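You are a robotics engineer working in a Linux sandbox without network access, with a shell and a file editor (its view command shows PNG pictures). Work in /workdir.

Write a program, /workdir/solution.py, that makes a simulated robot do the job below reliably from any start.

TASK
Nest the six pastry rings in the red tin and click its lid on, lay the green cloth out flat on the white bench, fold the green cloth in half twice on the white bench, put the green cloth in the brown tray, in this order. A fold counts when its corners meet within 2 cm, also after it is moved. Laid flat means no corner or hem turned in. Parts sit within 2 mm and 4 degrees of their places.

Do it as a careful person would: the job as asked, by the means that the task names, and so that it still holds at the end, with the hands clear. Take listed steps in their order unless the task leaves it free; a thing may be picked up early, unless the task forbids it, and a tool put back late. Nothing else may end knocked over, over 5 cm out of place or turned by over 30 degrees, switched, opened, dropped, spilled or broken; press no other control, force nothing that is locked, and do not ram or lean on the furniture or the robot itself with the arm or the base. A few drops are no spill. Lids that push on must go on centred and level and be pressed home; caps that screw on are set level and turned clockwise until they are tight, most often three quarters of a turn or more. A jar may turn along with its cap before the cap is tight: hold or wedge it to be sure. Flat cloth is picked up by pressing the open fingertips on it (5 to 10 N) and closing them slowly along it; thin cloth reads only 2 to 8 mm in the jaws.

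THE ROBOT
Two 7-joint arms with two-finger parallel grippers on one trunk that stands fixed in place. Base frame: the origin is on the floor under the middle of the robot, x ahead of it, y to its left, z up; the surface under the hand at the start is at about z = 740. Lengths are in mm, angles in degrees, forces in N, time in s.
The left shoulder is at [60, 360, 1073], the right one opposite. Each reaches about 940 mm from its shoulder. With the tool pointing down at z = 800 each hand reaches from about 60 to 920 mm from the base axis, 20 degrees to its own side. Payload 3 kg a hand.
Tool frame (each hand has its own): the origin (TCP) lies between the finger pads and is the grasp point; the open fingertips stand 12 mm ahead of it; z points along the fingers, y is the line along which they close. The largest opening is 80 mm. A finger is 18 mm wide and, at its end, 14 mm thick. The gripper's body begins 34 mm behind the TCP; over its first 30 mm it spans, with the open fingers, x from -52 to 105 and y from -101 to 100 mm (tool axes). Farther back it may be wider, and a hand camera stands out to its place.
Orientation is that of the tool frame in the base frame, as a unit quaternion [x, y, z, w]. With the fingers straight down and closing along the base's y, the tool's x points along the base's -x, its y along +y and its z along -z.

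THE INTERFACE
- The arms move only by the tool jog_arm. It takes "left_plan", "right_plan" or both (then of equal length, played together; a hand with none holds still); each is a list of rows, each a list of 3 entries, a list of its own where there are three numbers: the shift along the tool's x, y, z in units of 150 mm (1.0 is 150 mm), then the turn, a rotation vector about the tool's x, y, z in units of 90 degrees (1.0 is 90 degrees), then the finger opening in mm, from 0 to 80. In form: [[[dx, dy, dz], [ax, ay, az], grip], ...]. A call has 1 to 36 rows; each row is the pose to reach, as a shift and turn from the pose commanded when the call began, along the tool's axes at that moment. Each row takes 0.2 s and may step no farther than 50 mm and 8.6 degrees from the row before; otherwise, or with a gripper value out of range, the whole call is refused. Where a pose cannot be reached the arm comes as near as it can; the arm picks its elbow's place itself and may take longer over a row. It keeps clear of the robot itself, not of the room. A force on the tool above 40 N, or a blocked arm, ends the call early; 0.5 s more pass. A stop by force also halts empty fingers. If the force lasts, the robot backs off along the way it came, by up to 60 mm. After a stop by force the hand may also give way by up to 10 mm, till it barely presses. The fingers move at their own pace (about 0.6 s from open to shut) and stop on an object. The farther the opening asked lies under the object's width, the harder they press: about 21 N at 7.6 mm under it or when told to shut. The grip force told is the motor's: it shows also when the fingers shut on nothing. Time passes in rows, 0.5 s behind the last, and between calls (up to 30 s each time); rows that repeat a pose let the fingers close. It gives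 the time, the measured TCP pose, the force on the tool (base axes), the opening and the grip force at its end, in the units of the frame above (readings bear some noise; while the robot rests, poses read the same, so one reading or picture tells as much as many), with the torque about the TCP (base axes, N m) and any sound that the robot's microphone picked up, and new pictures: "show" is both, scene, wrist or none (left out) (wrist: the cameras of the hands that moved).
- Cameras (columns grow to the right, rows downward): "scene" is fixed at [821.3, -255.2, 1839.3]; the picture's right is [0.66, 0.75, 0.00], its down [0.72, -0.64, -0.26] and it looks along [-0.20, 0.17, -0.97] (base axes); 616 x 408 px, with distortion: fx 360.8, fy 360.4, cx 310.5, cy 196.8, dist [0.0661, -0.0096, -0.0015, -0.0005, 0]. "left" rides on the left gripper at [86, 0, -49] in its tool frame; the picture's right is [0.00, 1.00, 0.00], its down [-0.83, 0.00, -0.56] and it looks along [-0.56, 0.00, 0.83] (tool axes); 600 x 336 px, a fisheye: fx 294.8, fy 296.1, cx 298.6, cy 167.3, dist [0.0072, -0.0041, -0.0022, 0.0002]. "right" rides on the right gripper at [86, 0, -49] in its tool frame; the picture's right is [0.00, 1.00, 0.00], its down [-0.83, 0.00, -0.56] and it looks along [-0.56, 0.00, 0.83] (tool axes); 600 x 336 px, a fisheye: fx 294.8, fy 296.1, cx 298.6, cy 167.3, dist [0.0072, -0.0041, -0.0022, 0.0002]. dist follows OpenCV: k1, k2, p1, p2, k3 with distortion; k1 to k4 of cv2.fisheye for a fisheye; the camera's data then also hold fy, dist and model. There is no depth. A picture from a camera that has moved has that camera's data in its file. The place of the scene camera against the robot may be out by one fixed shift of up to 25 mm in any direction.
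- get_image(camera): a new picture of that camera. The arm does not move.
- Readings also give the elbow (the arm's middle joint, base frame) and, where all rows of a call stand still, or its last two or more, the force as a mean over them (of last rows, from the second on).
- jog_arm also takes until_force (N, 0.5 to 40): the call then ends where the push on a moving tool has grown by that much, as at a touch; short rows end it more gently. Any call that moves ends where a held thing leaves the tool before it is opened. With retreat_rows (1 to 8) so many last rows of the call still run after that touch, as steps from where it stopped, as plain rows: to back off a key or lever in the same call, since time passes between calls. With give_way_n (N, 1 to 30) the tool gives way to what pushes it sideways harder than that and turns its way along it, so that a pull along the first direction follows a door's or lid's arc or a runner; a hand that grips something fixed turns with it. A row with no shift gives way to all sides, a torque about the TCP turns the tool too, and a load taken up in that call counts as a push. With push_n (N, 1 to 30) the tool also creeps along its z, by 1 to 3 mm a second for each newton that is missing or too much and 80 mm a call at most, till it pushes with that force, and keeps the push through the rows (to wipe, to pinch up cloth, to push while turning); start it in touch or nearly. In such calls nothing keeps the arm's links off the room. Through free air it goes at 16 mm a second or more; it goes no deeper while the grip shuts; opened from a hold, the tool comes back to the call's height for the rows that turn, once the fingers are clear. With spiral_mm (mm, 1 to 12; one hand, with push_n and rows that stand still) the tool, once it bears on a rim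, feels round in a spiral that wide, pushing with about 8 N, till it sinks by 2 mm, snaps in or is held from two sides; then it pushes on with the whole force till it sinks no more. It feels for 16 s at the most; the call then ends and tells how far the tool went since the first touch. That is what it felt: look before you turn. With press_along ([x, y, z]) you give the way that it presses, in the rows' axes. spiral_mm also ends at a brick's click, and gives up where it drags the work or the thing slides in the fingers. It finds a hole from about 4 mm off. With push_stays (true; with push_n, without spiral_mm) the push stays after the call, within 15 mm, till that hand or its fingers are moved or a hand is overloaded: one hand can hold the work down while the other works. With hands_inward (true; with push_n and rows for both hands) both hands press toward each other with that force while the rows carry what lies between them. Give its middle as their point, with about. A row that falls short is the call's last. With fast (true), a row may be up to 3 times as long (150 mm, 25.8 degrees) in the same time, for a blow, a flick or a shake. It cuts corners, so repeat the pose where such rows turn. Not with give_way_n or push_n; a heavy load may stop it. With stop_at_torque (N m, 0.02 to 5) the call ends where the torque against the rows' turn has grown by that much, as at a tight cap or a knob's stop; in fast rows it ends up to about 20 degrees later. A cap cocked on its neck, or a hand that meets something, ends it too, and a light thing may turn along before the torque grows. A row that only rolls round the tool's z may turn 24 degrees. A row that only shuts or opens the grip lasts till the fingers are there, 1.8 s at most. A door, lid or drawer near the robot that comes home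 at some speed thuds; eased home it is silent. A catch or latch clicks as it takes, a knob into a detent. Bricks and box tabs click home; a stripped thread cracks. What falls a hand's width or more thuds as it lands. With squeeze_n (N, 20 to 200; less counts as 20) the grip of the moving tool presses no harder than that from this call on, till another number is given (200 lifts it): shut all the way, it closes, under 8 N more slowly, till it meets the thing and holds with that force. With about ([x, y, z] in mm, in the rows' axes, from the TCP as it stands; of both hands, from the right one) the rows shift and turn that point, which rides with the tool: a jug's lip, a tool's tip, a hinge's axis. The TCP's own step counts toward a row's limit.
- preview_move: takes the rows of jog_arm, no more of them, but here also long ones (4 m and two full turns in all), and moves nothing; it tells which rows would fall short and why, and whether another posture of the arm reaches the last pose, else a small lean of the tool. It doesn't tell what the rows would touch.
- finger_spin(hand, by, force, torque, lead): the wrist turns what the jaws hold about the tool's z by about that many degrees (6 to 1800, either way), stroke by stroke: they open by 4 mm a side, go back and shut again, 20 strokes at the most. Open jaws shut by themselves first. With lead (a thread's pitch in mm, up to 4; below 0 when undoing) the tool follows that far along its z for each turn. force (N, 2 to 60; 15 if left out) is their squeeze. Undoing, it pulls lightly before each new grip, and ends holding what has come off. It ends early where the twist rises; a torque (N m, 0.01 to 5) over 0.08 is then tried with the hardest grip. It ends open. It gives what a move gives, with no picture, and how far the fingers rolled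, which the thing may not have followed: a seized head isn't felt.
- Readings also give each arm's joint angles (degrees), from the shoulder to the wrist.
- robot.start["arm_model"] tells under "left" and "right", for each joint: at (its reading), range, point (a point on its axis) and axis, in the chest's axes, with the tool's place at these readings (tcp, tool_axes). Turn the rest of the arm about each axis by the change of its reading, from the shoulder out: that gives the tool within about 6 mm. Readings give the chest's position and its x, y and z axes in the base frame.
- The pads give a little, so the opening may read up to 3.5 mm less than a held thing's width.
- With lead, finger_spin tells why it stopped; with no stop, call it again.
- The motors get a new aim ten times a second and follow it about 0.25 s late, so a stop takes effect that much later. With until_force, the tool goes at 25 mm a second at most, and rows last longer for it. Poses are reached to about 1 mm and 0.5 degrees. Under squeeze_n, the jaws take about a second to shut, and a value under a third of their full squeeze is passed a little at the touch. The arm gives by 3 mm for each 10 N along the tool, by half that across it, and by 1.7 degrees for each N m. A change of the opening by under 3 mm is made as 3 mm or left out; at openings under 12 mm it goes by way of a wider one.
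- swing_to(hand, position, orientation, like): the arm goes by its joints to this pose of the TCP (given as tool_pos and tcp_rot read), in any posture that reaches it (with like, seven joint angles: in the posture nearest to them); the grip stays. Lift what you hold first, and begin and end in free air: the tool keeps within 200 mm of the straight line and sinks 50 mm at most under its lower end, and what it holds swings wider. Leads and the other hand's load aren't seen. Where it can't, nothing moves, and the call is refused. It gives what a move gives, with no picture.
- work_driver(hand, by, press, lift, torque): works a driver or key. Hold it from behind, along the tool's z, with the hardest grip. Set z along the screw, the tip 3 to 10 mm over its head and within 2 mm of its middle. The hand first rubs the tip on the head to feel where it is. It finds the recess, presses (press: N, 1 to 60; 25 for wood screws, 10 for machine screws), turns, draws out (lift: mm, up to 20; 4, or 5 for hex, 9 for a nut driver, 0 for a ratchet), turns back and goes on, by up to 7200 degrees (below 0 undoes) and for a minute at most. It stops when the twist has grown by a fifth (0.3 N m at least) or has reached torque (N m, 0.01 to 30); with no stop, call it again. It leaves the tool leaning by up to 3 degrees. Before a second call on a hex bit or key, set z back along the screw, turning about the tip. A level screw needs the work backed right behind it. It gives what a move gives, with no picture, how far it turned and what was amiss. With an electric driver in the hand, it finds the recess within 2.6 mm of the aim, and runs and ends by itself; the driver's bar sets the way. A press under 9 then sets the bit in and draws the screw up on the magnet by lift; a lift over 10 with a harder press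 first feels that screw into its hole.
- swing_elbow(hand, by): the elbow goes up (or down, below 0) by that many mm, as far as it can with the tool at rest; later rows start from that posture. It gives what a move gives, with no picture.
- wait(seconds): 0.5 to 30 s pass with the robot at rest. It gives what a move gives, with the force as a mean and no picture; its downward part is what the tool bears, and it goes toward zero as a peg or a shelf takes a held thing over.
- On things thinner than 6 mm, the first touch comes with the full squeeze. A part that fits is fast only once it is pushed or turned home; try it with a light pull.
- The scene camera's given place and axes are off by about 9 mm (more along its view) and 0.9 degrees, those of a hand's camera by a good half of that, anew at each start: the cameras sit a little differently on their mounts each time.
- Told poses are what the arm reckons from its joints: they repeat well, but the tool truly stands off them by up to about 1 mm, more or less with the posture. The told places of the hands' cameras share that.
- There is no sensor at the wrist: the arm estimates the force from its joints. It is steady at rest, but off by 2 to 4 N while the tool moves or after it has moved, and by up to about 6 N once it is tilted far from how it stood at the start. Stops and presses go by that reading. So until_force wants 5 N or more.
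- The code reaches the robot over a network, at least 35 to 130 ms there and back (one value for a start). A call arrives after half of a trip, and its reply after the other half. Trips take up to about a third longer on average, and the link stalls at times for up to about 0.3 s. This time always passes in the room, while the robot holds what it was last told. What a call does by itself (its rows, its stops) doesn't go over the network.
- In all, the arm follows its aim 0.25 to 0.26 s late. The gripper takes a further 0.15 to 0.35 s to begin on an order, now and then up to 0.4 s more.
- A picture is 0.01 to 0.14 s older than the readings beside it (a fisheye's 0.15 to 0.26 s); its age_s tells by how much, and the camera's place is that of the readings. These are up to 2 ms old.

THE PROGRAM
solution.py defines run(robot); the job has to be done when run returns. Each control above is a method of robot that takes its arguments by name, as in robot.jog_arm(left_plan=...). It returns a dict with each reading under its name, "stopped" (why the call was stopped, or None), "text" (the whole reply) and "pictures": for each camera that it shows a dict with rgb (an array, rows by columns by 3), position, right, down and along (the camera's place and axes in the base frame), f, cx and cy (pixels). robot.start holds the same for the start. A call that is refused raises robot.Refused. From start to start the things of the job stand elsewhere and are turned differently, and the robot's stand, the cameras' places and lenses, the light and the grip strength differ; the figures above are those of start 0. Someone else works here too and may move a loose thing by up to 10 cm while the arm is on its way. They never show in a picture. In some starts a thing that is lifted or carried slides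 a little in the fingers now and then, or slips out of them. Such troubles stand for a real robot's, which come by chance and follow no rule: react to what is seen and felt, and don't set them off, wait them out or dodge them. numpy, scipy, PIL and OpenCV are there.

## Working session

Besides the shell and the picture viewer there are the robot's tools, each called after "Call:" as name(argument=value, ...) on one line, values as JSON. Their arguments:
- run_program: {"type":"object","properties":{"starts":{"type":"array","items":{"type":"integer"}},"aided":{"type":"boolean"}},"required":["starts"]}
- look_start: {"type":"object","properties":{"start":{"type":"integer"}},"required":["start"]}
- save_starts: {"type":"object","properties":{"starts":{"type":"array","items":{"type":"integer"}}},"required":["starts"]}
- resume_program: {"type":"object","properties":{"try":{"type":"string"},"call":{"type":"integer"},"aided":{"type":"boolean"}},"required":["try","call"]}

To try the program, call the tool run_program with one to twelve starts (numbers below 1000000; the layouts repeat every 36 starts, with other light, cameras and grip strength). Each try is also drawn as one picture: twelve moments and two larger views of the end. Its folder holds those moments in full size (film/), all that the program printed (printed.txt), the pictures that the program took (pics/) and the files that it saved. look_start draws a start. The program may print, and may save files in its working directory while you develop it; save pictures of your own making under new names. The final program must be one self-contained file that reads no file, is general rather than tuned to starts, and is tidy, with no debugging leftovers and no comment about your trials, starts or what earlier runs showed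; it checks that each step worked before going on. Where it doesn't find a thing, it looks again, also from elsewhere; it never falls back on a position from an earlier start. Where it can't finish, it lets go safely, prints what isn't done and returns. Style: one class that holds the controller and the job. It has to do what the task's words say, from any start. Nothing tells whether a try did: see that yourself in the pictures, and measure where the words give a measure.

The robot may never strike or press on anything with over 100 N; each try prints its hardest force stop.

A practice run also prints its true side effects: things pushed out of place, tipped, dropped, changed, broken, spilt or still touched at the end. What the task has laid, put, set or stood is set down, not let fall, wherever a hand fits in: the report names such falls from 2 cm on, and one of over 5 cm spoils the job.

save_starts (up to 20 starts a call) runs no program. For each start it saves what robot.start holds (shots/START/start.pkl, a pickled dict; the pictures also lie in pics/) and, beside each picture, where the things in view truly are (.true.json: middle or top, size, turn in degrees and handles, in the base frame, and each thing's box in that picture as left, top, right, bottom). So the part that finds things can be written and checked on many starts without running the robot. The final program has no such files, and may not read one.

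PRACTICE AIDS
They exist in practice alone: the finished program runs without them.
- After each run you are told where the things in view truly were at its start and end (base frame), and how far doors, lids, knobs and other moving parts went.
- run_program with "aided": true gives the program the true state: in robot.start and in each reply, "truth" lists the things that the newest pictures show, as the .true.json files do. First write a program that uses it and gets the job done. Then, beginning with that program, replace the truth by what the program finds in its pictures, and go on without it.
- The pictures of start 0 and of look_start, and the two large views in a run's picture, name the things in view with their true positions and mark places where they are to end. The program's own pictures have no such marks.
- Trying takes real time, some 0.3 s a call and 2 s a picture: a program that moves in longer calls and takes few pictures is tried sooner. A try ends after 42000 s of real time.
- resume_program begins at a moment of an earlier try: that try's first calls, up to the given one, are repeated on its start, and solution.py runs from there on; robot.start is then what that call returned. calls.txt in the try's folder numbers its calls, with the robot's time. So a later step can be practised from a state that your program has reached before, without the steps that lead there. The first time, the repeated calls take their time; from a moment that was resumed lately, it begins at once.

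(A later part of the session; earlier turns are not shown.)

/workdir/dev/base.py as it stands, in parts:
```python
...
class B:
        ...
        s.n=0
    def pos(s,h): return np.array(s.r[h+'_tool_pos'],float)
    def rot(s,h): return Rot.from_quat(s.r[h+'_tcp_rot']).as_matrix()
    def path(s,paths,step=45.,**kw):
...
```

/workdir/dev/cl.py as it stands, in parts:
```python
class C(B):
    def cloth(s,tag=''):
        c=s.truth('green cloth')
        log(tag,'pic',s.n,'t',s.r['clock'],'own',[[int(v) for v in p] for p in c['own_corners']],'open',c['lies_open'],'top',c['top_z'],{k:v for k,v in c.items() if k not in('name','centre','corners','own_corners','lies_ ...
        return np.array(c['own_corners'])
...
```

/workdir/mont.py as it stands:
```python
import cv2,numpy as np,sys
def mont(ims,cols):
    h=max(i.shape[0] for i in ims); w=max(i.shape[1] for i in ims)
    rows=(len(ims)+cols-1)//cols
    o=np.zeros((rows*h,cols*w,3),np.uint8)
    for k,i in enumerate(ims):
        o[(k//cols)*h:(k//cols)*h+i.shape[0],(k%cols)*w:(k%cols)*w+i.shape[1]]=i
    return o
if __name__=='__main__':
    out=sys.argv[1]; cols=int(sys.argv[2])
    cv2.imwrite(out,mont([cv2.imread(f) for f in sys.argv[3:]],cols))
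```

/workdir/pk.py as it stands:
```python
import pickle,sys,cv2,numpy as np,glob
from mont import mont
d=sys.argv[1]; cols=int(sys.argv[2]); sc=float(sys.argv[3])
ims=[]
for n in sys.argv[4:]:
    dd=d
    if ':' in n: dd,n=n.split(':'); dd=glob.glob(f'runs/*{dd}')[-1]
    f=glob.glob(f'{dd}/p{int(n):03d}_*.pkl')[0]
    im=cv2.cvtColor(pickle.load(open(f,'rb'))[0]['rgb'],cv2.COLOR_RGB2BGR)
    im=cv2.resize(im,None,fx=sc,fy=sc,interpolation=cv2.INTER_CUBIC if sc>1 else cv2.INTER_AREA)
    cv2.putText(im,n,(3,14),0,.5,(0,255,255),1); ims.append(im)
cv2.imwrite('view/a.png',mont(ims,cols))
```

Call:
resume_program(try="005_start10", call=116, aided=true)

```text
start 10: the program ran to its end; ended at 142 s after 26 calls; force stops 0; side effects: dough cloth is still touched; picture: runs/007_start10/film.png
truly, at the start (base frame, mm): red tin middle [551.0, 470.0, 750.0], turned -122.0 degrees; purple pastry ring middle [628.0, 270.0, 755.0], turned -3.0 degrees; green pastry ring middle [460.0, 323.0, 755.0], turned -12.0 degrees; yellow pastry ring middle [695.0, 429.0, 755.0], turned -149.0 degrees; orange pastry ring middle [437.0, 407.0, 755.0], turned 13.0 degrees; pink pastry ring middle [432.0, 206.0, 755.0], turned -92.0 degrees; teal pastry ring middle [380.0, 103.0, 755.0], turned -109.0 degrees; red tin lid middle [745.0, 139.0, 764.0], turned 72.0 degrees; green cloth middle [676.0, -127.0, 759.0], its own corners [[654.0, 5.0, 741.0], [734.0, -82.0, 741.0], [723.0, -146.0, 759.0], [554.0, -208.0, 743.0]], 24% lying open; white bench top [710.0, -60.0, 740.0], turned -90.0 degrees; shift tray top [570.0, -460.0, 744.0], turned -90.0 degrees
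truly, at the end (base frame, mm): red tin middle [551.0, 470.0, 750.0], turned -122.0 degrees; red tin lid middle [551.0, 470.0, 774.0], turned 73.0 degrees; green cloth middle [566.0, -186.0, 832.0], its own corners [[499.0, -129.0, 758.0], [488.0, -128.0, 741.0], [566.0, -186.0, 757.0], [546.0, -263.0, 1077.0]], 22% lying open; white bench top [710.0, -60.0, 740.0], turned -90.0 degrees; shift tray top [570.0, -460.0, 744.0], turned -90.0 degrees; brown tray middle [570.0, -460.0, 755.0], turned -90.0 degrees
```

```bash
cd /workdir; d=$(ls -d runs/*|tail -1); echo $d; cut -c1-300 $d/log.txt; python3 pk.py $d 3 0.8 3 4 5 6 7 8 9 10 11
```

```text
runs/007_start10
start pic 1 t 110.9 own [[654, 5, 741], [734, -82, 741], [723, -146, 759], [554, -208, 743]] open 0.24 top 817.0 {}
pinched right t 117.7 [564.5, -198.4, 753.9] F [0.0, -0.7, 7.2] gap 1.7 43.2 q [15.4, 32.2, 1.9, 128.8, -3.6, 19.0, 20.4]
hang pic 2 t 121.0 own [[494, -95, 887], [611, -126, 758], [529, -33, 990], [547, -98, 1303]] open 0.1 top 1328.0 {}
  ! 122.9 right hand out of reach, approached as far as the arm can: row 5 (row 5: the arm is stretched; short by 18.0 mm and 0.0 degrees)
line pic 3 t 122.9 own [[507, 71, 885], [612, -28, 762], [558, 88, 986], [548, 53, 1304]] open 0.11 top 1328.0 {}
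  ! 127.5 the left forearm leant on something, up to 6 N
pinched left t 132.9 [608.0, -46.4, 752.7] F [-2.6, 5.1, 6.6] gap 0.0 33.2 q [26.9, 50.6, 10.8, 92.3, -13.6, 38.4, 44.4]
diag pic 9 t 136.3 own [[499, -129, 758], [488, -128, 741], [566, -186, 757], [546, -263, 1077]] open 0.22 top 1099.0 {}
 left t 141.4 [550.0, 300.2, 1100.1] F [-0.2, 1.4, -1.9] gap 0.0 33.3 q [2.9, -10.5, 3.9, 126.1, 0.8, 64.3, 6.2]
 right t 141.4 [550.3, -269.9, 1099.7] F [-0.4, 0.7, 2.6] gap 0.9 42.9 q [10.1, -9.6, 0.3, 125.2, 0.0, 64.4, 10.5]
diag pic 11 t 141.4 own [[499, -129, 758], [488, -128, 741], [566, -186, 757], [546, -263, 1077]] open 0.22 top 1099.0 {}
```

View /workdir/view/a.png

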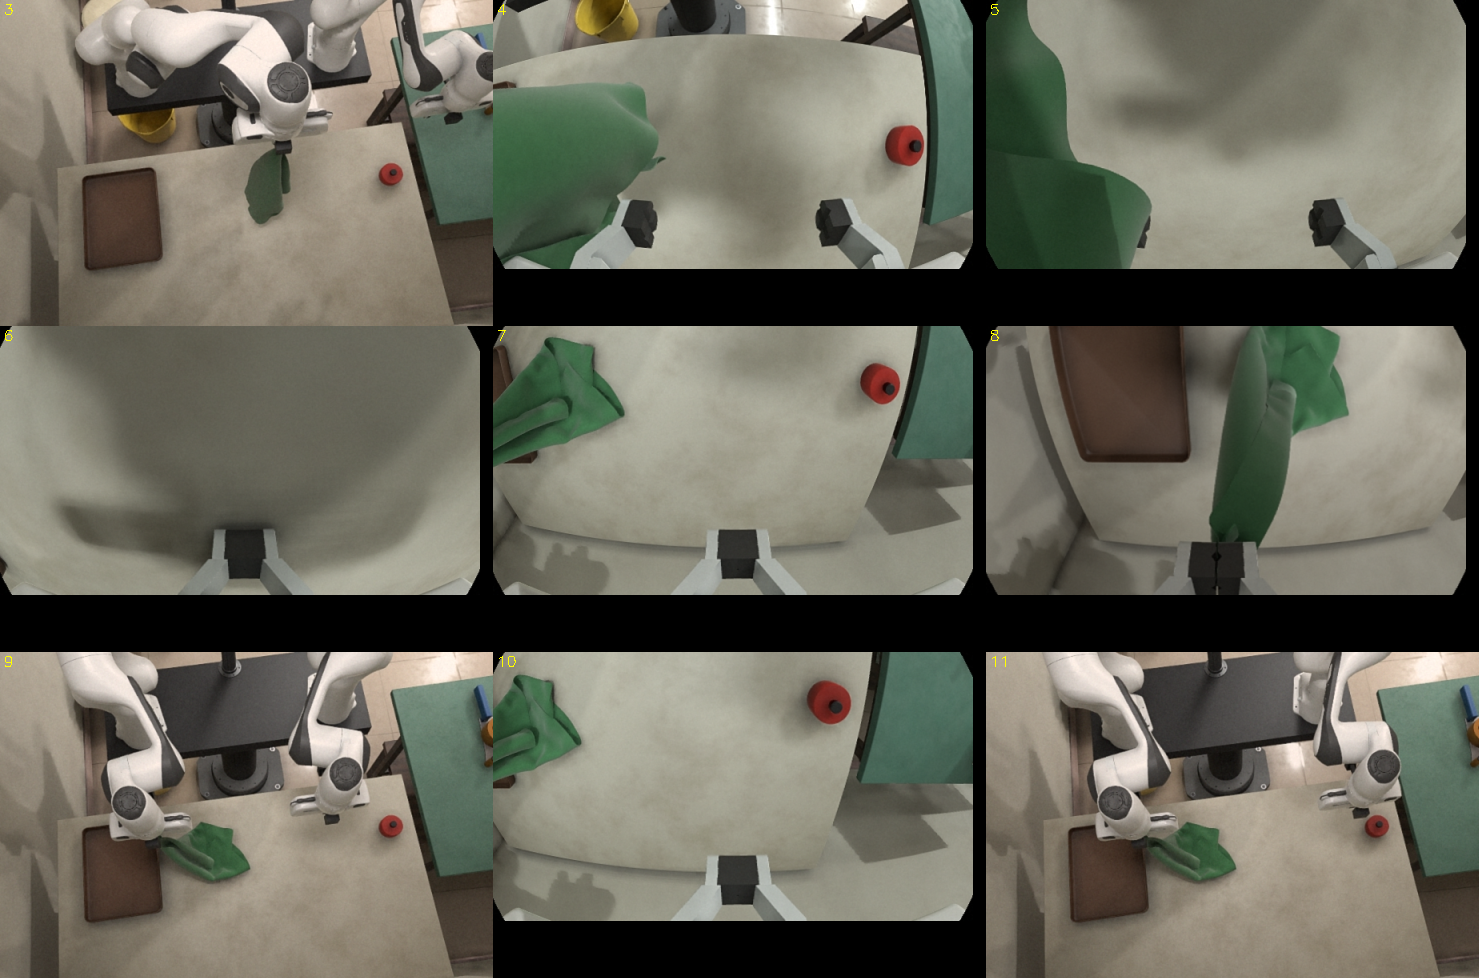

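```bash
cd /workdir
cat > dev/t2.py <<'E'
import pickle,json,numpy as np,cv2
def project(p,P):
    d=np.atleast_2d(P)-p['position']; x,y,z=d@p['right'],d@p['down'],d@p['along']
    r=np.hypot(x,y); t=np.arctan2(r,z); k=p['dist']; td=t*(1+k[0]*t**2+k[1]*t**4+k[2]*t**6+k[3]*t**8)
    return np.c_[p['f']*td*x/r+p['cx'],p['fy']*td*y/r+p['cy']]
st={}
wbs=[]
for s in range(40):
  d=pickle.load(open(f'shots/{s}/start.pkl','rb'))
  for cam in('left','right'):
    p=d['pictures'][cam]; im=p['rgb'].astype(np.float32)
    T=json.load(open(f'shots/{s}/pics/000_{cam}.true.json'))['things']
    g=np.array([[x,y,740] for x in range(500,880,20) for y in range(-250,450,20)]); uv=project(p,g).round().astype(int)
    ok=(uv[:,0]>0)&(uv[:,0]<600)&(uv[:,1]>0)&(uv[:,1]<240); px=im[uv[ok,1],uv[ok,0]]
    wb=np.median(px/px.mean(1,keepdims=True),0); wbs.append(np.r_[wb,np.median(px.mean(1))])
    hsv=cv2.cvtColor(im/wb/255,cv2.COLOR_RGB2HSV)
    q=hsv[uv[ok,1],uv[ok,0]]; st.setdefault('bench',[]).append(q[q[:,1]<.25])
    for t in T:
        if 'box' not in t: continue
        l,tp,r,b=t['box']
        if l<0 or tp<0 or r>599 or b>245 or (cam=='right' and 'tray' not in t['name'] and 'cloth' not in t['name']): 
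            if not('tray' in t['name'] and cam=='right'): continue
        q=hsv[max(0,tp):min(b,245),max(0,l):r].reshape(-1,3); q=q[q[:,1]>.25]
        if len(q)>20: st.setdefault(t['name'],[]).append(q)
print(np.percentile(wbs,[0,10,50,90,100],axis=0).round(2))
for n,v in st.items():
    q=np.vstack(v); h=q[:,0].copy(); m=np.degrees(np.angle(np.exp(1j*np.radians(h)).mean())); h=(h-m+180)%360-180+m
    med=[np.median((a[:,0]-m+180)%360-180+m) for a in v]
    print(f'{n:20s} H',np.percentile(h,[2,10,50,90,98]).round(), 'medrange',np.round([min(med),max(med)]),'S',np.percentile(q[:,1],[10,50,90,99]).round(2),'V',np.percentile(q[:,2],[5,50,95]).round(2))
E
python3 dev/t2.py
```

```text
[[   nan    nan    nan 110.  ]
 [   nan    nan    nan 126.6 ]
 [   nan    nan    nan 149.17]
 [   nan    nan    nan 182.42]
 [   nan    nan    nan 197.  ]]
bench                H [-223. -180.  -73.   45.   90.] medrange [-92. -43.] S [0.   0.01 0.04 0.23] V [0.38 0.6  0.77]
red tin              H [-6. -2.  2.  5.  8.] medrange [-2.  3.] S [0.28 0.45 0.67 0.75] V [0.25 0.35 0.47]
purple pastry ring   H [-103. -100.  -96.  -93.  -89.] medrange [-99. -93.] S [0.29 0.45 0.54 0.59] V [0.15 0.29 0.43]
green pastry ring    H [102. 111. 123. 129. 133.] medrange [111. 127.] S [0.27 0.36 0.43 0.51] V [0.12 0.23 0.38]
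yellow pastry ring   H [37. 40. 43. 46. 47.] medrange [42. 44.] S [0.34 0.63 0.79 0.88] V [0.19 0.4  0.62]
orange pastry ring   H [12. 15. 18. 21. 22.] medrange [17. 20.] S [0.35 0.65 0.79 0.92] V [0.17 0.37 0.6 ]
pink pastry ring     H [-29. -26. -21. -15.  -9.] medrange [-24. -16.] S [0.3  0.41 0.52 0.61] V [0.17 0.4  0.59]
brown tray           H [12. 15. 18. 22. 25.] medrange [17. 20.] S [0.29 0.34 0.41 0.51] V [0.16 0.26 0.36]
teal pastry ring     H [-186. -179. -174. -170. -167.] medrange [-179. -171.] S [0.31 0.53 0.76 1.  ] V [0.08 0.27 0.42]
red tin lid          H [-4. -1.  1.  3.  6.] medrange [-1.  3.] S [0.49 0.66 0.72 0.77] V [0.26 0.5  0.63]
green cloth          H [130. 138. 143. 148. 152.] medrange [140. 145.] S [0.29 0.39 0.45 0.62] V [0.16 0.32 0.48]/workdir/dev/t2.py:15: RuntimeWarning: invalid value encountered in divide
  wb=np.median(px/px.mean(1,keepdims=True),0); wbs.append(np.r_[wb,np.median(px.mean(1))])
numpy/_core/fromnumeric.py:3860: RuntimeWarning: Mean of empty slice.
  return _methods._mean(a, axis=axis, dtype=dtype,
numpy/_core/_methods.py:144: RuntimeWarning: invalid value encountered in divide
  ret = ret.dtype.type(ret / rcount)
```

```bash
mkdir -p /workdir/src; cd /workdir; cat > src/10_head.py <<'E'
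"""Nest the pastry rings, close the tin, then spread, fold and stow the cloth.

Lengths are in mm and angles in degrees, in the robot's base frame.  A pose is
[x, y, z, yaw, tilt, roll]: all angles zero is the tool pointing down with its
camera on the robot's side, and a positive tilt raises the camera's side.
"""
from types import SimpleNamespace

import cv2
import numpy as np
from scipy.optimize import least_squares
from scipy.spatial.transform import Rotation

LEFT, RIGHT = "left", "right"
HANDS = (LEFT, RIGHT)
SIDE = {LEFT: 1, RIGHT: -1}
OTHER = {LEFT: RIGHT, RIGHT: LEFT}
DOWN = np.diag([-1.0, 1.0, -1.0])
UP = np.array([0.0, 0.0, 1.0])

BENCH_Z = 740.0
TIP = 12.0                  # fingertips ahead of the TCP
TIN_FLOOR = 4.0
LID_SEAT = 10.0             # the closed lid's lower edge above the bench
KNOB_TOP = 49.0

# Hue range and least saturation of each colour, after white balance.
COLOURS = {
    "teal": (168, 205, 0.25), "pink": (322, 352, 0.22), "orange": (11, 29, 0.42),
    "yellow": (33, 58, 0.30), "green": (95, 134, 0.20), "purple": (245, 290, 0.20),
    "red": (350, 370, 0.36), "brown": (7, 32, 0.22), "cloth": (115, 166, 0.17),
}
# Colour, radius and height of the round things; for the tin, of its red band.
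ROUND = {
    "teal": ("teal", 11.5, 30.0), "pink": ("pink", 15.0, 30.0),
    "orange": ("orange", 18.5, 30.0), "yellow": ("yellow", 22.0, 30.0),
    "green": ("green", 25.5, 30.0), "purple": ("purple", 29.0, 30.0),
    "lid": ("red", 37.0, 31.0), "tin": ("red", 36.0, 10.0),
}
RINGS = ("teal", "pink", "orange", "yellow", "green", "purple")


class Failed(Exception):
    """A step of the job could not be done."""


# ---------------------------------------------------------------- geometry

def unit(v):
    v = np.asarray(v, float)
    return v / np.maximum(np.linalg.norm(v, axis=-1, keepdims=True), 1e-9)


def heading(v):
    return float(np.degrees(np.arctan2(v[1], v[0])))


def direction(angle):
    return np.array([np.cos(np.radians(angle)), np.sin(np.radians(angle))])


def across(v):
    """The plane vector v turned a quarter turn to the left."""
    return np.array([-v[1], v[0]])


def wrap(angle, period=360.0):
    return (angle + period / 2) % period - period / 2


def pose_at(xy, z, yaw=0.0, tilt=0.0, roll=0.0):
    return np.array([xy[0], xy[1], z, yaw, tilt, roll], float)


def raised(pose, z):
    return np.r_[pose[:2], z, pose[3:]]


def shifted(pose, by):
    return pose + np.r_[by, np.zeros(6 - len(by))]


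def tool_axes(pose):
    """The tool's axes in the base frame, as columns."""
    (sa, sb, sc), (ca, cb, cc) = np.sin(np.radians(pose[3:])), np.cos(np.radians(pose[3:]))
    return np.array([[ca * cb, ca * sb * sc - sa * cc, ca * sb * cc + sa * sc],
                     [sa * cb, sa * sb * sc + ca * cc, sa * sb * cc - ca * sc],
                     [-sb, cb * sc, cb * cc]]) @ DOWN


# ---------------------------------------------------------------- pictures

def lens_angle(shot, theta):
    k, t2 = shot.dist, theta * theta
    return theta * (1 + t2 * (k[0] + t2 * (k[1] + t2 * (k[2] + t2 * k[3]))))


def project(shot, points):
    """Pixels at which a hand camera sees points."""
    local = (np.asarray(points, float) - shot.eye) @ shot.axes.T
    radial = np.maximum(np.hypot(local[..., 0], local[..., 1]), 1e-9)
    scale = lens_angle(shot, np.minimum(np.arctan2(radial, local[..., 2]), 1.6)) / radial
    return local[..., :2] * scale[..., None] * shot.focal + shot.centre


def unproject(shot, pixels, z):
    """Where the rays through pixels meet the level z."""
    plane = (np.asarray(pixels, float) - shot.centre) / shot.focal
    seen = np.maximum(np.linalg.norm(plane, axis=-1), 1e-9)
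    theta = seen
    for _ in range(4):
        theta = theta + seen - lens_angle(shot, theta)
    rays = np.concatenate([plane * (np.sin(theta) / seen)[..., None],
                           np.cos(theta)[..., None]], axis=-1) @ shot.axes
    return shot.eye + rays * ((z - shot.eye[2]) / np.minimum(rays[..., 2:], -1e-3))


def sample(image, pixels, outside=0.0):
    """An image's values at pixels, interpolated."""
    flat = np.asarray(pixels, np.float32).reshape(-1, 2)
    rows = np.resize(flat, (-(-len(flat) // 512), 512, 2))
    values = cv2.remap(image, rows, None, cv2.INTER_LINEAR,
                       borderMode=cv2.BORDER_CONSTANT, borderValue=outside)
    return values.ravel()[:len(flat)].reshape(np.shape(pixels)[:-1])


def correct_mount(shot, offset):
    """Sets the camera's place from the told one and the offset of its mount."""
    shot.eye = shot.told_eye + offset[:3] @ shot.told_axes
    shot.axes = Rotation.from_rotvec(offset[3:], degrees=True).as_matrix() @ shot.told_axes


def bench_tint(rgb):
    """The colour cast of a picture that shows mostly bench."""
    pixels = rgb[20:240:4, 60:-60:4].reshape(-1, 3).astype(np.float32) + 1
    pixels = pixels[pixels.mean(axis=1) > np.percentile(pixels.mean(axis=1), 55)]
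    return np.median(pixels / pixels.mean(axis=1, keepdims=True), axis=0)


def make_shot(picture, hand, pose, gap, tint, offset):
    """A hand camera's picture, white-balanced, with its geometry and blind spots."""
    rgb = cv2.GaussianBlur(picture["rgb"].astype(np.float32), (0, 0), 0.7) / tint
    hsv = cv2.cvtColor((rgb / 255).astype(np.float32), cv2.COLOR_RGB2HSV)
    shot = SimpleNamespace(
        hand=hand, pose=pose, hue=hsv[..., 0], saturation=hsv[..., 1],
        chroma=np.ptp(rgb, axis=2).astype(np.float32), grey=rgb.mean(axis=2).astype(np.float32),
        told_eye=np.array(picture["position"], float),
        told_axes=np.array([picture["right"], picture["down"], picture["along"]], float),
        focal=np.array([picture["f"], picture["fy"]]), dist=picture["dist"],
        centre=np.array([picture["cx"], picture["cy"]]), masks={})
    correct_mount(shot, offset)
    blind = np.zeros(shot.hue.shape, np.uint8)
    for side in (-1, 1):
        finger = np.array([[x, side * (gap / 2 + y), z] for x in (-11, 11)
                           for y, z in ((0, 13), (15, 13), (0, -14), (20, -6), (42, -34))])
        hull = cv2.convexHull(project(shot, pose[:3] + finger @ tool_axes(pose).T).astype(np.int32))
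        cv2.fillConvexPoly(blind, hull, 1)
    blind = cv2.dilate(blind, np.ones((3, 3), np.uint8), iterations=5 if offset.any() else 16)
    rows, columns = np.indices(blind.shape)
    blind[np.hypot(columns - shot.centre[0], rows - shot.centre[1]) > 305] = 1
    shot.visible = (1 - blind).astype(np.float32)
    return shot


def colour_mask(shot, colour):
    if colour not in shot.masks:
        low, high, saturation = COLOURS[colour]
        mask = ((shot.hue - low) % 360 < high - low) & (shot.saturation > saturation)
        shot.masks[colour] = (mask & (shot.chroma > 5)).astype(np.float32)
    return shot.masks[colour]


# ---------------------------------------------------------------- round things

def outline(shot, name, foot, axis=UP):
    """Points on a round thing's silhouette, from its foot, and their normals in the picture."""
    _, radius, height = ROUND[name]
    first = unit(np.cross(axis, [0.3, 1.0, 0.01]))
    angles = np.linspace(0, 2 * np.pi, 64, endpoint=False)[:, None]
    radial = np.cos(angles) * first + np.sin(angles) * np.cross(axis, first)
    view = shot.eye - foot
    along = view @ axis
    facing = radial @ view > radius
    on_foot = facing if along > 0 else ~facing
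    on_top = ~facing if along > height else facing
    if 0 < along <= height:
        on_foot = on_top = facing
    if name == "tin":
        on_top = np.zeros_like(facing)
    points = [radial[on_foot] * radius, radial[on_top] * radius + axis * height]
    tangents = [np.cross(axis, radial[on_foot]), np.cross(axis, radial[on_top])]
    level = view - along * axis
    if np.linalg.norm(level) > radius + 1:
        cosine = radius / np.linalg.norm(level)
        steps = np.arange(2.5, height - 1, 3.0)[:, None]
        for side in (-1, 1):
            edge = cosine * unit(level) + side * np.sqrt(1 - cosine ** 2) * np.cross(axis, unit(level))
            points.append(edge * radius + steps * axis)
            tangents.append(np.tile(axis, (len(steps), 1)))
    points, tangents = np.vstack(points), np.vstack(tangents)
    pixels = project(shot, foot + points)
    normals = unit(project(shot, foot + points + 0.2 * tangents) - pixels)[:, ::-1] * [1, -1]
    outward = pixels - project(shot, foot + axis * height / 2)
    return points, normals * np.sign((normals * outward).sum(axis=1))[:, None]


def find_edges(shot, name, foot, axis=UP, reach=4.0):
    """Pairs a thing's silhouette with the edges of its colour in the picture."""
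    points, normals = outline(shot, name, foot, axis)
    if len(points) < 8:
        return SimpleNamespace(points=points[:0], normals=normals[:0], pixels=normals[:0], seen=0)
    pixels = project(shot, foot + points)
    steps = np.arange(-reach - 3, reach + 3.1, 0.5)
    lines = pixels[:, None] + steps[:, None] * normals[:, None]
    seen = sample(shot.visible, lines[:, [len(steps) // 2 - 6, len(steps) // 2 + 6]]).min(axis=1) > 0.9
    total = np.cumsum(sample(colour_mask(shot, ROUND[name][0]), lines), axis=1)
    drop = (2 * total[:, 4:-4] - total[:, :-8] - total[:, 8:]) / 4
    best = np.argmax(drop - 0.02 * np.abs(steps[4:-4]), axis=1)
    rows = np.arange(len(points))
    chroma = sample(shot.chroma, lines)
    window = np.clip(best[:, None] + np.arange(-1, 9), 0, len(steps) - 2)
    fall = np.maximum(chroma[rows[:, None], window] - chroma[rows[:, None], window + 1], 0) ** 2
    shift = ((steps[window] + 0.25) * fall).sum(axis=1) / np.maximum(fall.sum(axis=1), 1e-6)
    found = pixels + shift[:, None] * normals
    good = seen & (drop[rows, best] > 0.5) & (fall.sum(axis=1) > 0.5) & (sample(shot.visible, found) > 0.9)
    return SimpleNamespace(points=points[good], normals=normals[good], pixels=found[good],
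                           seen=int(seen.sum()))


def edge_errors(shot, edges, foot, turn=None):
    points = edges.points if turn is None else edges.points @ turn.T
    return ((project(shot, foot + points) - edges.pixels) * edges.normals).sum(axis=1)


def fit_round(shot, name, foot, shifts=np.eye(3)[:2], axis=UP, hinges=(), reaches=(6, 3, 2)):
    """Fits a round thing's silhouette; it may shift along `shifts` and turn about `hinges`."""
    foot, count = np.array(foot, float), len(shifts)
    hinges = np.reshape(hinges, (-1, 3))

    def turn(x):
        return Rotation.from_rotvec(x[count:] @ hinges, degrees=True).as_matrix()

    for reach in reaches:
        edges = find_edges(shot, name, foot, axis, reach)
        if len(edges.points) < 10:
            return SimpleNamespace(foot=foot, axis=axis, match=0.0, count=0)
        result = least_squares(
            lambda x: np.r_[edge_errors(shot, edges, foot + x[:count] @ shifts, turn(x)), 0.03 * x],
            np.zeros(count + len(hinges)), loss="soft_l1", f_scale=0.4, max_nfev=15)
        foot, axis = foot + result.x[:count] @ shifts, turn(result.x) @ axis
    pixel = np.linalg.norm(foot - shot.eye) / shot.focal[0]
    close = int((np.abs(result.fun[:len(edges.points)]) < max(1.0, 0.5 / pixel)).sum())
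    return SimpleNamespace(foot=foot, axis=axis, match=close / max(edges.seen, 24), count=close)


def detect_round(shot, name, z=BENCH_Z):
    """Fits of an upright round thing at the patches of its colour, the best first."""
    colour, radius, height = ROUND[name]
    mask = colour_mask(shot, colour)
    patches = cv2.dilate((mask * shot.visible).astype(np.uint8), np.ones((3, 3), np.uint8))
    _, _, stats, centres = cv2.connectedComponentsWithStats(patches)
    span = np.linspace(-1, 1, 21) * (radius + 15)
    grid = np.stack(np.meshgrid(span, span, [0.0]), axis=-1).reshape(-1, 3)
    fits = []
    for index in 1 + np.argsort(-stats[1:, cv2.CC_STAT_AREA])[:5]:
        guess = np.r_[unproject(shot, centres[index], z + height / 2)[:2], z]
        if stats[index, cv2.CC_STAT_AREA] < 30 or np.linalg.norm(guess - shot.eye) > 850:
            continue
        points, normals = outline(shot, name, guess)
        if len(points) < 8:
            continue
        pixels = project(shot, guess + grid[:, None] + points[::2])
        margin = max(1.2, 0.6 * (span[1] - span[0]) * shot.focal[0] / np.linalg.norm(guess - shot.eye))
        score = (sample(mask, pixels - margin * normals[::2])
                 * (1 - sample(mask, pixels + margin * normals[::2], 1.0))).sum(axis=1)
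        fit = fit_round(shot, name, guess + grid[np.argmax(score)], reaches=(3 * margin + 2, 3, 2))
        if name == "tin" and sample(mask, project(shot, fit.foot + 20 * UP)) > 0.5:
            continue
        if fit.match > 0.45:
            fits.append(fit)
    return sorted(fits, key=lambda fit: -fit.match)


def adjust_mounts(shots, places, offsets):
    """Refines the cameras' mounts and the things' places together, from many views."""
    names, hands = list(places), sorted({shot.hand for shot in shots})
    prior = np.tile([0.1] * 3 + [1.0] * 3, len(hands))
    x = np.r_[np.ravel([offsets[hand] for hand in hands]), np.ravel([places[n][:2] for n in names])]

    def unpack(x):
        mounts = dict(zip(hands, x[:len(prior)].reshape(-1, 6)))
        for shot in shots:
            correct_mount(shot, mounts[shot.hand])
        return mounts, {n: np.r_[xy, BENCH_Z] for n, xy in zip(names, x[len(prior):].reshape(-1, 2))}

    def errors(x):
        feet = unpack(x)[1]
        return np.concatenate([edge_errors(shot, edges, feet[name]) for shot, name, edges in pairs]
                              + [prior * x[:len(prior)], 0.01 * (x - first)])

    for _ in range(2):
        feet, pairs, first = unpack(x)[1], [], x.copy()
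        for shot in shots:
            for name in names:
                fit = fit_round(shot, name, feet[name], reaches=(12, 4, 2))
                if fit.match > 0.6 and name != "tin" and np.linalg.norm(fit.foot - feet[name]) < 25:
                    pairs.append((shot, name, find_edges(shot, name, fit.foot, reach=2)))
        x = least_squares(errors, x, loss="soft_l1", f_scale=0.5, max_nfev=12).x
    return unpack(x)
E
cat > dev/t3.py <<'E'
import pickle,glob,sys,time
exec(open('src/10_head.py').read())
def topose(r,h):
    R=Rotation.from_quat(r[h+'_tcp_rot']).as_matrix()
    return np.r_[r[h+'_tool_pos'],Rotation.from_matrix(R@DOWN).as_euler('ZYX',degrees=True)]
def load(d,n,tint=None,off=np.zeros(6)):
    p,t,r=pickle.load(open(glob.glob(f'{d}/p{n:03d}_*.pkl')[0],'rb'))
    if tint is None: tint=bench_tint(p['rgb'])
    T={k['name'].replace(' pastry ring','').replace('red tin lid','lid').replace('red tin','tin'):np.array(k['centre']) for k in t if 'centre' in k}
    s=make_shot(p,'left',topose(r,'left'),r['left_finger_gap'],tint,off); s.rgb=p['rgb']
    return s,T,tint
if __name__=='__main__':
  np.set_printoptions(precision=1,suppress=True,linewidth=200)
  for d in sorted(glob.glob('runs/005*')):
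    tint=load(d,1)[2]; shots=[]; TT={}; det={}; t0=time.time()
    for n in range(1,6):
        s,T,_=load(d,n,tint); shots.append(s); TT.update(T)
        for name in ROUND:
            for f in detect_round(s,name): det.setdefault(name,[]).append(f)
    pl={}; o=''
    for name in ROUND:
        e=[np.linalg.norm(f.foot[:2]-TT[name][:2]) for f in det[name]]
        o+=f"{name}:"+','.join(f"{f.match:.1f}"+('X' if a>15 else '') for f,a in zip(det[name],e))+' '
        pl[name]=max(det[name],key=lambda f:f.match*min(f.count,60)).foot
    t1=time.time()
    m,pl=adjust_mounts(shots,pl,{'left':np.zeros(6)})
    print(d,o,'\n  mount',m['left'],'err',*[pl[n][:2]-TT[n][:2] for n in pl if n!='tin'],f'{t1-t0:.1f}s {time.time()-t1:.1f}s')
    o='  held:'; o2='  tin:'; o3='  placed:'
    for k,name in enumerate(RINGS+('lid',)):
        s,T,_=load(d,6+7*k,tint,m['left']); f0=detect_round(s,name)[0]
        s,T,_=load(d,9+7*k,tint,m['left']); R=tool_axes(s.pose)
        f=fit_round(s,name,s.pose[:3]-UP*(47 if name=='lid' else 33),np.eye(3),hinges=[R[:,1]],reaches=(12,5,2))
        o+=f" {(f.foot-s.pose[:3])@R}{np.degrees(f.axis@R[:,0]):.1f}/{f.match:.1f}"
        ft=detect_round(s,'tin')[0]; o2+=f" {ft.foot[:2]-T['tin'][:2]}/{ft.match:.1f}"
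        if name!='lid':
            s,T,_=load(d,12+7*k,tint,m['left']); f=fit_round(s,name,ft.foot+UP*4); o3+=f" {f.foot[:2]-T['tin'][:2]}/{f.match:.1f}"
    print(o);print(o2);print(o3)
E
python3 dev/t3.py
```

```text
runs/005_start1 teal:0.8,1.0,0.8,0.8,0.9 pink:1.0,1.0,1.0,0.9,1.0 orange:1.0,1.0,1.0 yellow:0.9,0.5X green:0.8,0.9,1.0,1.0 purple:1.0,0.9,1.0,1.0 lid:0.9,1.0,1.0,1.0,1.0 tin:0.7,0.9X,0.7,0.6  
  mount [ 1.7 -8.6 -1.4  0.7  0.2  0.4] err [1.6 1. ] [ 3.5 -1.1] [-6.2  4.4] [-5.7 -6.2] [-6.1  0.8] [3.6 5.5] [-0.5 -2.6] 0.9s 0.7sTraceback (most recent call last):
  File "/workdir/dev/t3.py", line 30, in <module>
    s,T,_=load(d,6+7*k,tint,m['left']); f0=detect_round(s,name)[0]
                                           ~~~~~~~~~~~~~~~~~~~~^^^
IndexError: list index out of range
```

```bash
cd /workdir; cat > dev/t4.py <<'E'
exec(open('dev/t3.py').read().split("if __name__")[0])
np.set_printoptions(precision=1,suppress=True,linewidth=200)
for d in ['runs/005_start1','runs/005_start5']:
    tint=load(d,1)[2]
    for n in [1,2,3,4,5,6,13,20]:
        s,T,_=load(d,n,tint); o=''
        for name in RINGS+('lid',):
            f=detect_round(s,name)
            if f and name in T: o+=f' {name[:2]}{f[0].foot[:2]-T[name][:2]}'
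        print(n,s.pose,o, (s.told_eye-s.pose[:3])@tool_axes(s.pose))
E
python3 dev/t4.py
```

```text
1 [ 479.7  280.  1080.5    0.3   19.5    0.2]  te[ 4.  -0.6] pi[ 4.6 -2.1] or[-0.6  4.9] ye[-3.1 -5.6] gr[-1.1  0.9] pu[5.8 2.9] li[ 1.9 -3.1] [ 86.8   0.  -49.3]
2 [559.4 300.1 948.8 -90.4   9.8  -0.6]  te[ 1.6 -5.8] pi[ 3.3 -8.1] gr[-6.1 -3.3] pu[ 6.6 -0.6] li[-0.7 -8.6] [ 86.3  -0.8 -49.3]
3 [519.5 279.4 949.4   0.2   0.1   0. ]  te[7.5 0.3] pi[ 9. -2.] or[-0.2  8.1] gr[-0.6  3.2] pu[13.7  6. ] li[ 4.3 -3.4] [ 86.6   0.4 -49.6]
4 [560.3 279.9 950.5  80.    9.9  -0.2]  te[3.6 7.4] pi[5.6 5.1] gr[-5.7  7.3] li[1.2 2.9] [ 86.2   1.2 -49.6]
5 [559.4 279.5 950.5  -0.3   0.2   0.1]  te[ 7.1 -0.4] pi[ 8.4 -3.2] or[0.5 9.1] pu[13.9  4.6] li[ 3.2 -4. ] [ 86.7   0.2 -49.4]
6 [630.2 283.3 835.3   0.2  -0.3  -0.1]  pi[11.1 -4.8] li[-48.2 234.6] [ 86.3   0.2 -49.2]
13 [665.  226.8 834.7  -0.   -0.1   0.1]  pu[11.9 16.6] li[ 1.6 -1.7] [ 86.8   0.3 -49.1]
20 [459.3 464.1 834.5  -0.1  -0.1  -0.2]  pi[20.8 -5.5] li[ 12.1 -17.2] [ 86.6   0.7 -49.5]
1 [ 479.5  280.6 1080.8   -0.1   19.7   -0.1]  te[ 8.3 -8.3] pi[ 7.2 -7.6] or[ 8.7 -9.3] ye[ 9.  -9.6] gr[  7.4 -11.5] pu[ 8.7 -7.8] li[ 8.5 -8.9] [ 85.2  -0.9 -49.1]
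2 [559.9 300.  949.1 -90.1  10.   -0.3]  te[-4.3 -6.8] or[-3.7 -8.6] ye[ -5.  -10.2] gr[ -8.9 -14.4] li[-5.6 -8.3] [ 85.2   0.  -49.5]
3 [520.  279.6 949.6   0.5   0.1   0.1]  te[10.4 -4.7] pi[ 6.7 -3.2] or[11.9 -6.5] ye[10.4 -7.9] gr[  6.3 -11.3] pu[10.  -2.8] li[ 8.7 -6.1] [ 85.7  -0.5 -49.1]
4 [560.  280.3 950.5  79.9   9.8  -0.2]  te[10.5 10.4] or[11.5  8.3] ye[9.5 7.1] pu[10.6 13.4] li[9.3 8.3] [ 86.6  -0.6 -49.1]
5 [559.7 279.6 950.2  -0.5   0.1  -0.2]  te[ 9.7 -4.4] or[10.9 -6.3] ye[ 9.2 -7.3] gr[ 5.1 -9.9] pu[10.3 -1.8] li[ 8.4 -5.3] [ 85.7  -1.  -49.3]
6 [596.5 408.2 834.6  -0.    0.3  -0.2]  te[11.9 -6.2] or[14.8 -9.4] ye[ 10.4 -12.5] li[ 8.3 -6.9] [ 85.5   0.1 -49.1]
13 [409.9 459.9 833.6   0.2  -0.1  -0.3]  pi[10. -6.] ye[-301.3   30. ] gr[ 12.6 -24.8] pu[17.  -4.6] li[ 15.6 -10.4] [ 85.4  -0.7 -49.1]
20 [670.5 354.6 835.6  -0.5  -0.1  -0.3]  or[ 9.  -6.7] pu[ 6.2 -0.4] li[ 174.7 -237.2] [ 85.5   0.3 -49.3]
```

```bash
cd /workdir; sed -i 's/        x = least_squares(errors, x, loss="soft_l1", f_scale=0.5, max_nfev=12).x/        res = least_squares(errors, x, loss="soft_l1", f_scale=0.5, max_nfev=40, x_scale="jac"); x = res.x; print(len(pairs), res.nfev, np.median(np.abs(res.fun)), np.std(res.fun), x[:6])/' src/10_head.py; sed -i 's/for d in sorted(glob.glob(.runs\/005\*.)):/for d in sorted(glob.glob("runs\/005*"))[:2]:/' dev/t3.py; python3 dev/t3.py
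```

```text
27 13 0.4398762614587012 0.7458042800936804 [ 1.7 -8.7 -1.4  0.7  0.2  0.4]
27 3 0.4424968479630316 0.7433237606247077 [ 1.7 -8.6 -1.4  0.7  0.2  0.4]
runs/005_start1 teal:0.8,1.0,0.8,0.8,0.9 pink:1.0,1.0,1.0,0.9,1.0 orange:1.0,1.0,1.0 yellow:0.9,0.5X green:0.8,0.9,1.0,1.0 purple:1.0,0.9,1.0,1.0 lid:0.9,1.0,1.0,1.0,1.0 tin:0.7,0.9X,0.7,0.6  
  mount [ 1.7 -8.6 -1.4  0.7  0.2  0.4] err [1.6 1. ] [ 3.5 -1.1] [-6.2  4.4] [-5.7 -6.2] [-6.1  0.8] [3.6 5.5] [-0.5 -2.6] 0.9s 0.7sTraceback (most recent call last):
  File "/workdir/dev/t3.py", line 30, in <module>
    s,T,_=load(d,6+7*k,tint,m['left']); f0=detect_round(s,name)[0]
                                           ~~~~~~~~~~~~~~~~~~~~^^^
IndexError: list index out of range
```

```bash
cd /workdir; cat > dev/t4.py <<'E'
exec(open('dev/t3.py').read().split("if __name__")[0])
np.set_printoptions(precision=2,suppress=True,linewidth=200)
for d in sorted(glob.glob('runs/005*')):
    tint=load(d,1)[2]; pairs=[]; shots=[]
    T0={}
    for n in range(1,6): T0.update(load(d,n,tint)[1])
    for n in [1,2,3,4,5]+[6+7*k for k in range(7)]+[7+7*k for k in range(7)]:
        s,T,_=load(d,n,tint); shots.append(s); s.f0=s.focal.copy(); s.c0=s.centre.copy()
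        for k,name in enumerate(RINGS+('lid',)):
            if n>7+7*k: continue
            f=detect_round(s,name)
            if f and np.linalg.norm(f[0].foot[:2]-T0[name][:2])<30:
                f=fit_round(s,name,f[0].foot,np.eye(3))
                if f.match>.7: pairs.append((s,name,find_edges(s,name,f.foot,reach=2)))
    def err(x,use):
        x=x*use
        for s in shots:
            correct_mount(s,x[:6]); s.focal=s.f0*(1+x[7]/100); s.centre=s.c0+x[8:10]
        return np.concatenate([edge_errors(s,e,np.r_[T0[n][:2],740])+x[6] for s,n,e in pairs])
    for use in ([1]*6+[0]*4,[1]*7+[0]*3,[1]*8+[0]*2,[1]*10):
        r=least_squares(err,np.zeros(10),args=(np.array(use),),loss='soft_l1',f_scale=.5)
        print(d[-7:],len(pairs),r.x,np.median(np.abs(r.fun)).round(2))
E
python3 dev/t4.py
```

```text
_start1 36 [ 0.91 -5.2   6.89  0.1   0.16 -0.03  0.    0.    0.    0.  ] 1.23
_start1 36 [ 0.4  -4.78  7.41  0.02  0.07  0.07 -0.93  0.    0.    0.  ] 1.05
_start1 36 [ 0.61 -5.66  4.54  0.19  0.1   0.05 -0.9   0.96  0.    0.  ] 1.02
_start1 36 [ 0.47 -5.61  4.71  0.33  0.76  0.06 -0.91  0.91 -3.5   0.73] 1.02
start10 39 [-2.43 -1.21 -7.76  0.35 -0.07  0.03  0.    0.    0.    0.  ] 0.74
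start10 39 [-2.47 -1.07 -7.9   0.34 -0.07  0.02 -0.38  0.    0.    0.  ] 0.67
start10 39 [-2.53 -1.13 -8.61  0.36 -0.09  0.02 -0.37  0.27  0.    0.  ] 0.67
start10 39 [-2.59 -2.04 -9.1  -0.36  0.28  0.03 -0.32  0.47 -1.93 -4.37] 0.65
start15 52 [-1.46  2.33  2.78  0.3  -0.59 -0.37  0.    0.    0.    0.  ] 0.91
start15 52 [-1.58  2.56  3.01  0.24 -0.63 -0.37 -0.51  0.    0.    0.  ] 0.79
start15 52 [-1.59  2.49  2.53  0.26 -0.63 -0.38 -0.5   0.21  0.    0.  ] 0.78
start15 52 [-1.58  2.45  2.43 -0.02 -0.83 -0.35 -0.49  0.25  1.01 -1.42] 0.79
start17 53 [-1.05 -0.    1.75  0.51  0.44 -0.36  0.    0.    0.    0.  ] 0.88
start17 53 [-1.04  0.3   2.19  0.44  0.44 -0.37 -0.62  0.    0.    0.  ] 0.69
start17 53 [-1.08  0.21  1.52  0.46  0.42 -0.38 -0.59  0.31  0.    0.  ] 0.7
start17 53 [-1.06  0.26  1.57  0.91  0.42 -0.41 -0.57  0.28  0.02  2.3 ] 0.69
start24 53 [ 3.24 -3.06  2.64  0.11 -0.44  0.17  0.    0.    0.    0.  ] 0.86
start24 53 [ 3.05 -2.84  2.8   0.08 -0.47  0.25 -0.81  0.    0.    0.  ] 0.6
start24 53 [ 3.1  -2.91  2.11  0.09 -0.45  0.25 -0.8   0.31  0.    0.  ] 0.6
start24 53 [ 3.07 -2.91  2.12  0.26  0.24  0.27 -0.79  0.33 -3.49  0.79] 0.6
_start3 54 [-2.23  2.37  0.62  0.27 -0.62 -0.09  0.    0.    0.    0.  ] 0.68
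_start3 54 [-2.18  2.56  0.8   0.22 -0.61 -0.1  -0.52  0.    0.    0.  ] 0.52
_start3 54 [-2.18  2.36 -0.57  0.27 -0.6  -0.09 -0.46  0.53  0.    0.  ] 0.49
_start3 54 [-2.19  2.35 -0.6   0.19 -0.46 -0.1  -0.46  0.54 -0.73 -0.4 ] 0.49
_start5 52 [ 4.93 -8.47  1.26 -0.   -0.5   0.1   0.    0.    0.    0.  ] 0.68
_start5 52 [ 4.78 -8.31  1.42 -0.04 -0.52  0.08 -0.58  0.    0.    0.  ] 0.61
_start5 52 [ 4.68 -8.37  0.61 -0.02 -0.56  0.08 -0.57  0.37  0.    0.  ] 0.59
_start5 52 [ 4.72 -8.41  0.47 -0.25 -1.19  0.07 -0.57  0.42  3.26 -1.19] 0.6
_start6 46 [ 1.95  0.05  6.9  -0.35 -0.22  0.53  0.    0.    0.    0.  ] 0.97
_start6 46 [ 1.64 -0.07  6.88 -0.32 -0.3   0.51 -0.62  0.    0.    0.  ] 0.79
_start6 46 [ 1.82 -0.13  7.49 -0.32 -0.25  0.52 -0.61 -0.29  0.    0.  ] 0.81
_start6 46 [ 1.89 -0.11  7.5  -0.49 -0.67  0.54 -0.62 -0.3   2.2  -0.82] 0.81
```

```bash
cd /workdir; python3 - <<'E'
s=open('src/10_head.py').read()
s=s.replace("""    shot = SimpleNamespace(
        hand=hand,""","""    light = (picture["rgb"] / (255 * tint)).astype(np.float32) ** 2.2
    shot = SimpleNamespace(
        purity=cv2.GaussianBlur(np.ptp(light, axis=2), (0, 0), 0.7) * 400,
        hand=hand,""")
s=s.replace("chroma = sample(shot.chroma, lines)","chroma = sample(shot.purity, lines)").replace("(fall.sum(axis=1) > 0.5)","(fall.sum(axis=1) > 0.02)")
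open('src/10_head.py','w').write(s)
E
sed -i 's/for use in (.*/for use in ([1]*7+[0]*3,):/' dev/t4.py; python3 dev/t4.py
```

```text
_start1 31 [ 1.53 -7.69  7.37  0.53  0.22  0.03 -0.37  0.    0.    0.  ] 0.99
start10 42 [-2.69 -1.5  -7.63  0.41 -0.11  0.02 -0.05  0.    0.    0.  ] 0.74
start15 51 [-1.54  2.36  3.27  0.26 -0.62 -0.36 -0.11  0.    0.    0.  ] 0.87
start17 53 [-0.97  0.1   2.34  0.49  0.47 -0.38 -0.24  0.    0.    0.  ] 0.72
start24 50 [ 2.94 -2.93  3.08  0.05 -0.48  0.25 -0.38  0.    0.    0.  ] 0.65
_start3 58 [-2.18  2.31  1.13  0.25 -0.61 -0.11 -0.12  0.    0.    0.  ] 0.58
_start5 43 [ 4.74 -8.45  1.63 -0.03 -0.52  0.13 -0.14  0.    0.    0.  ] 0.65
_start6 42 [ 1.62 -0.07  6.94 -0.35 -0.27  0.49 -0.24  0.    0.    0.  ] 0.83
```

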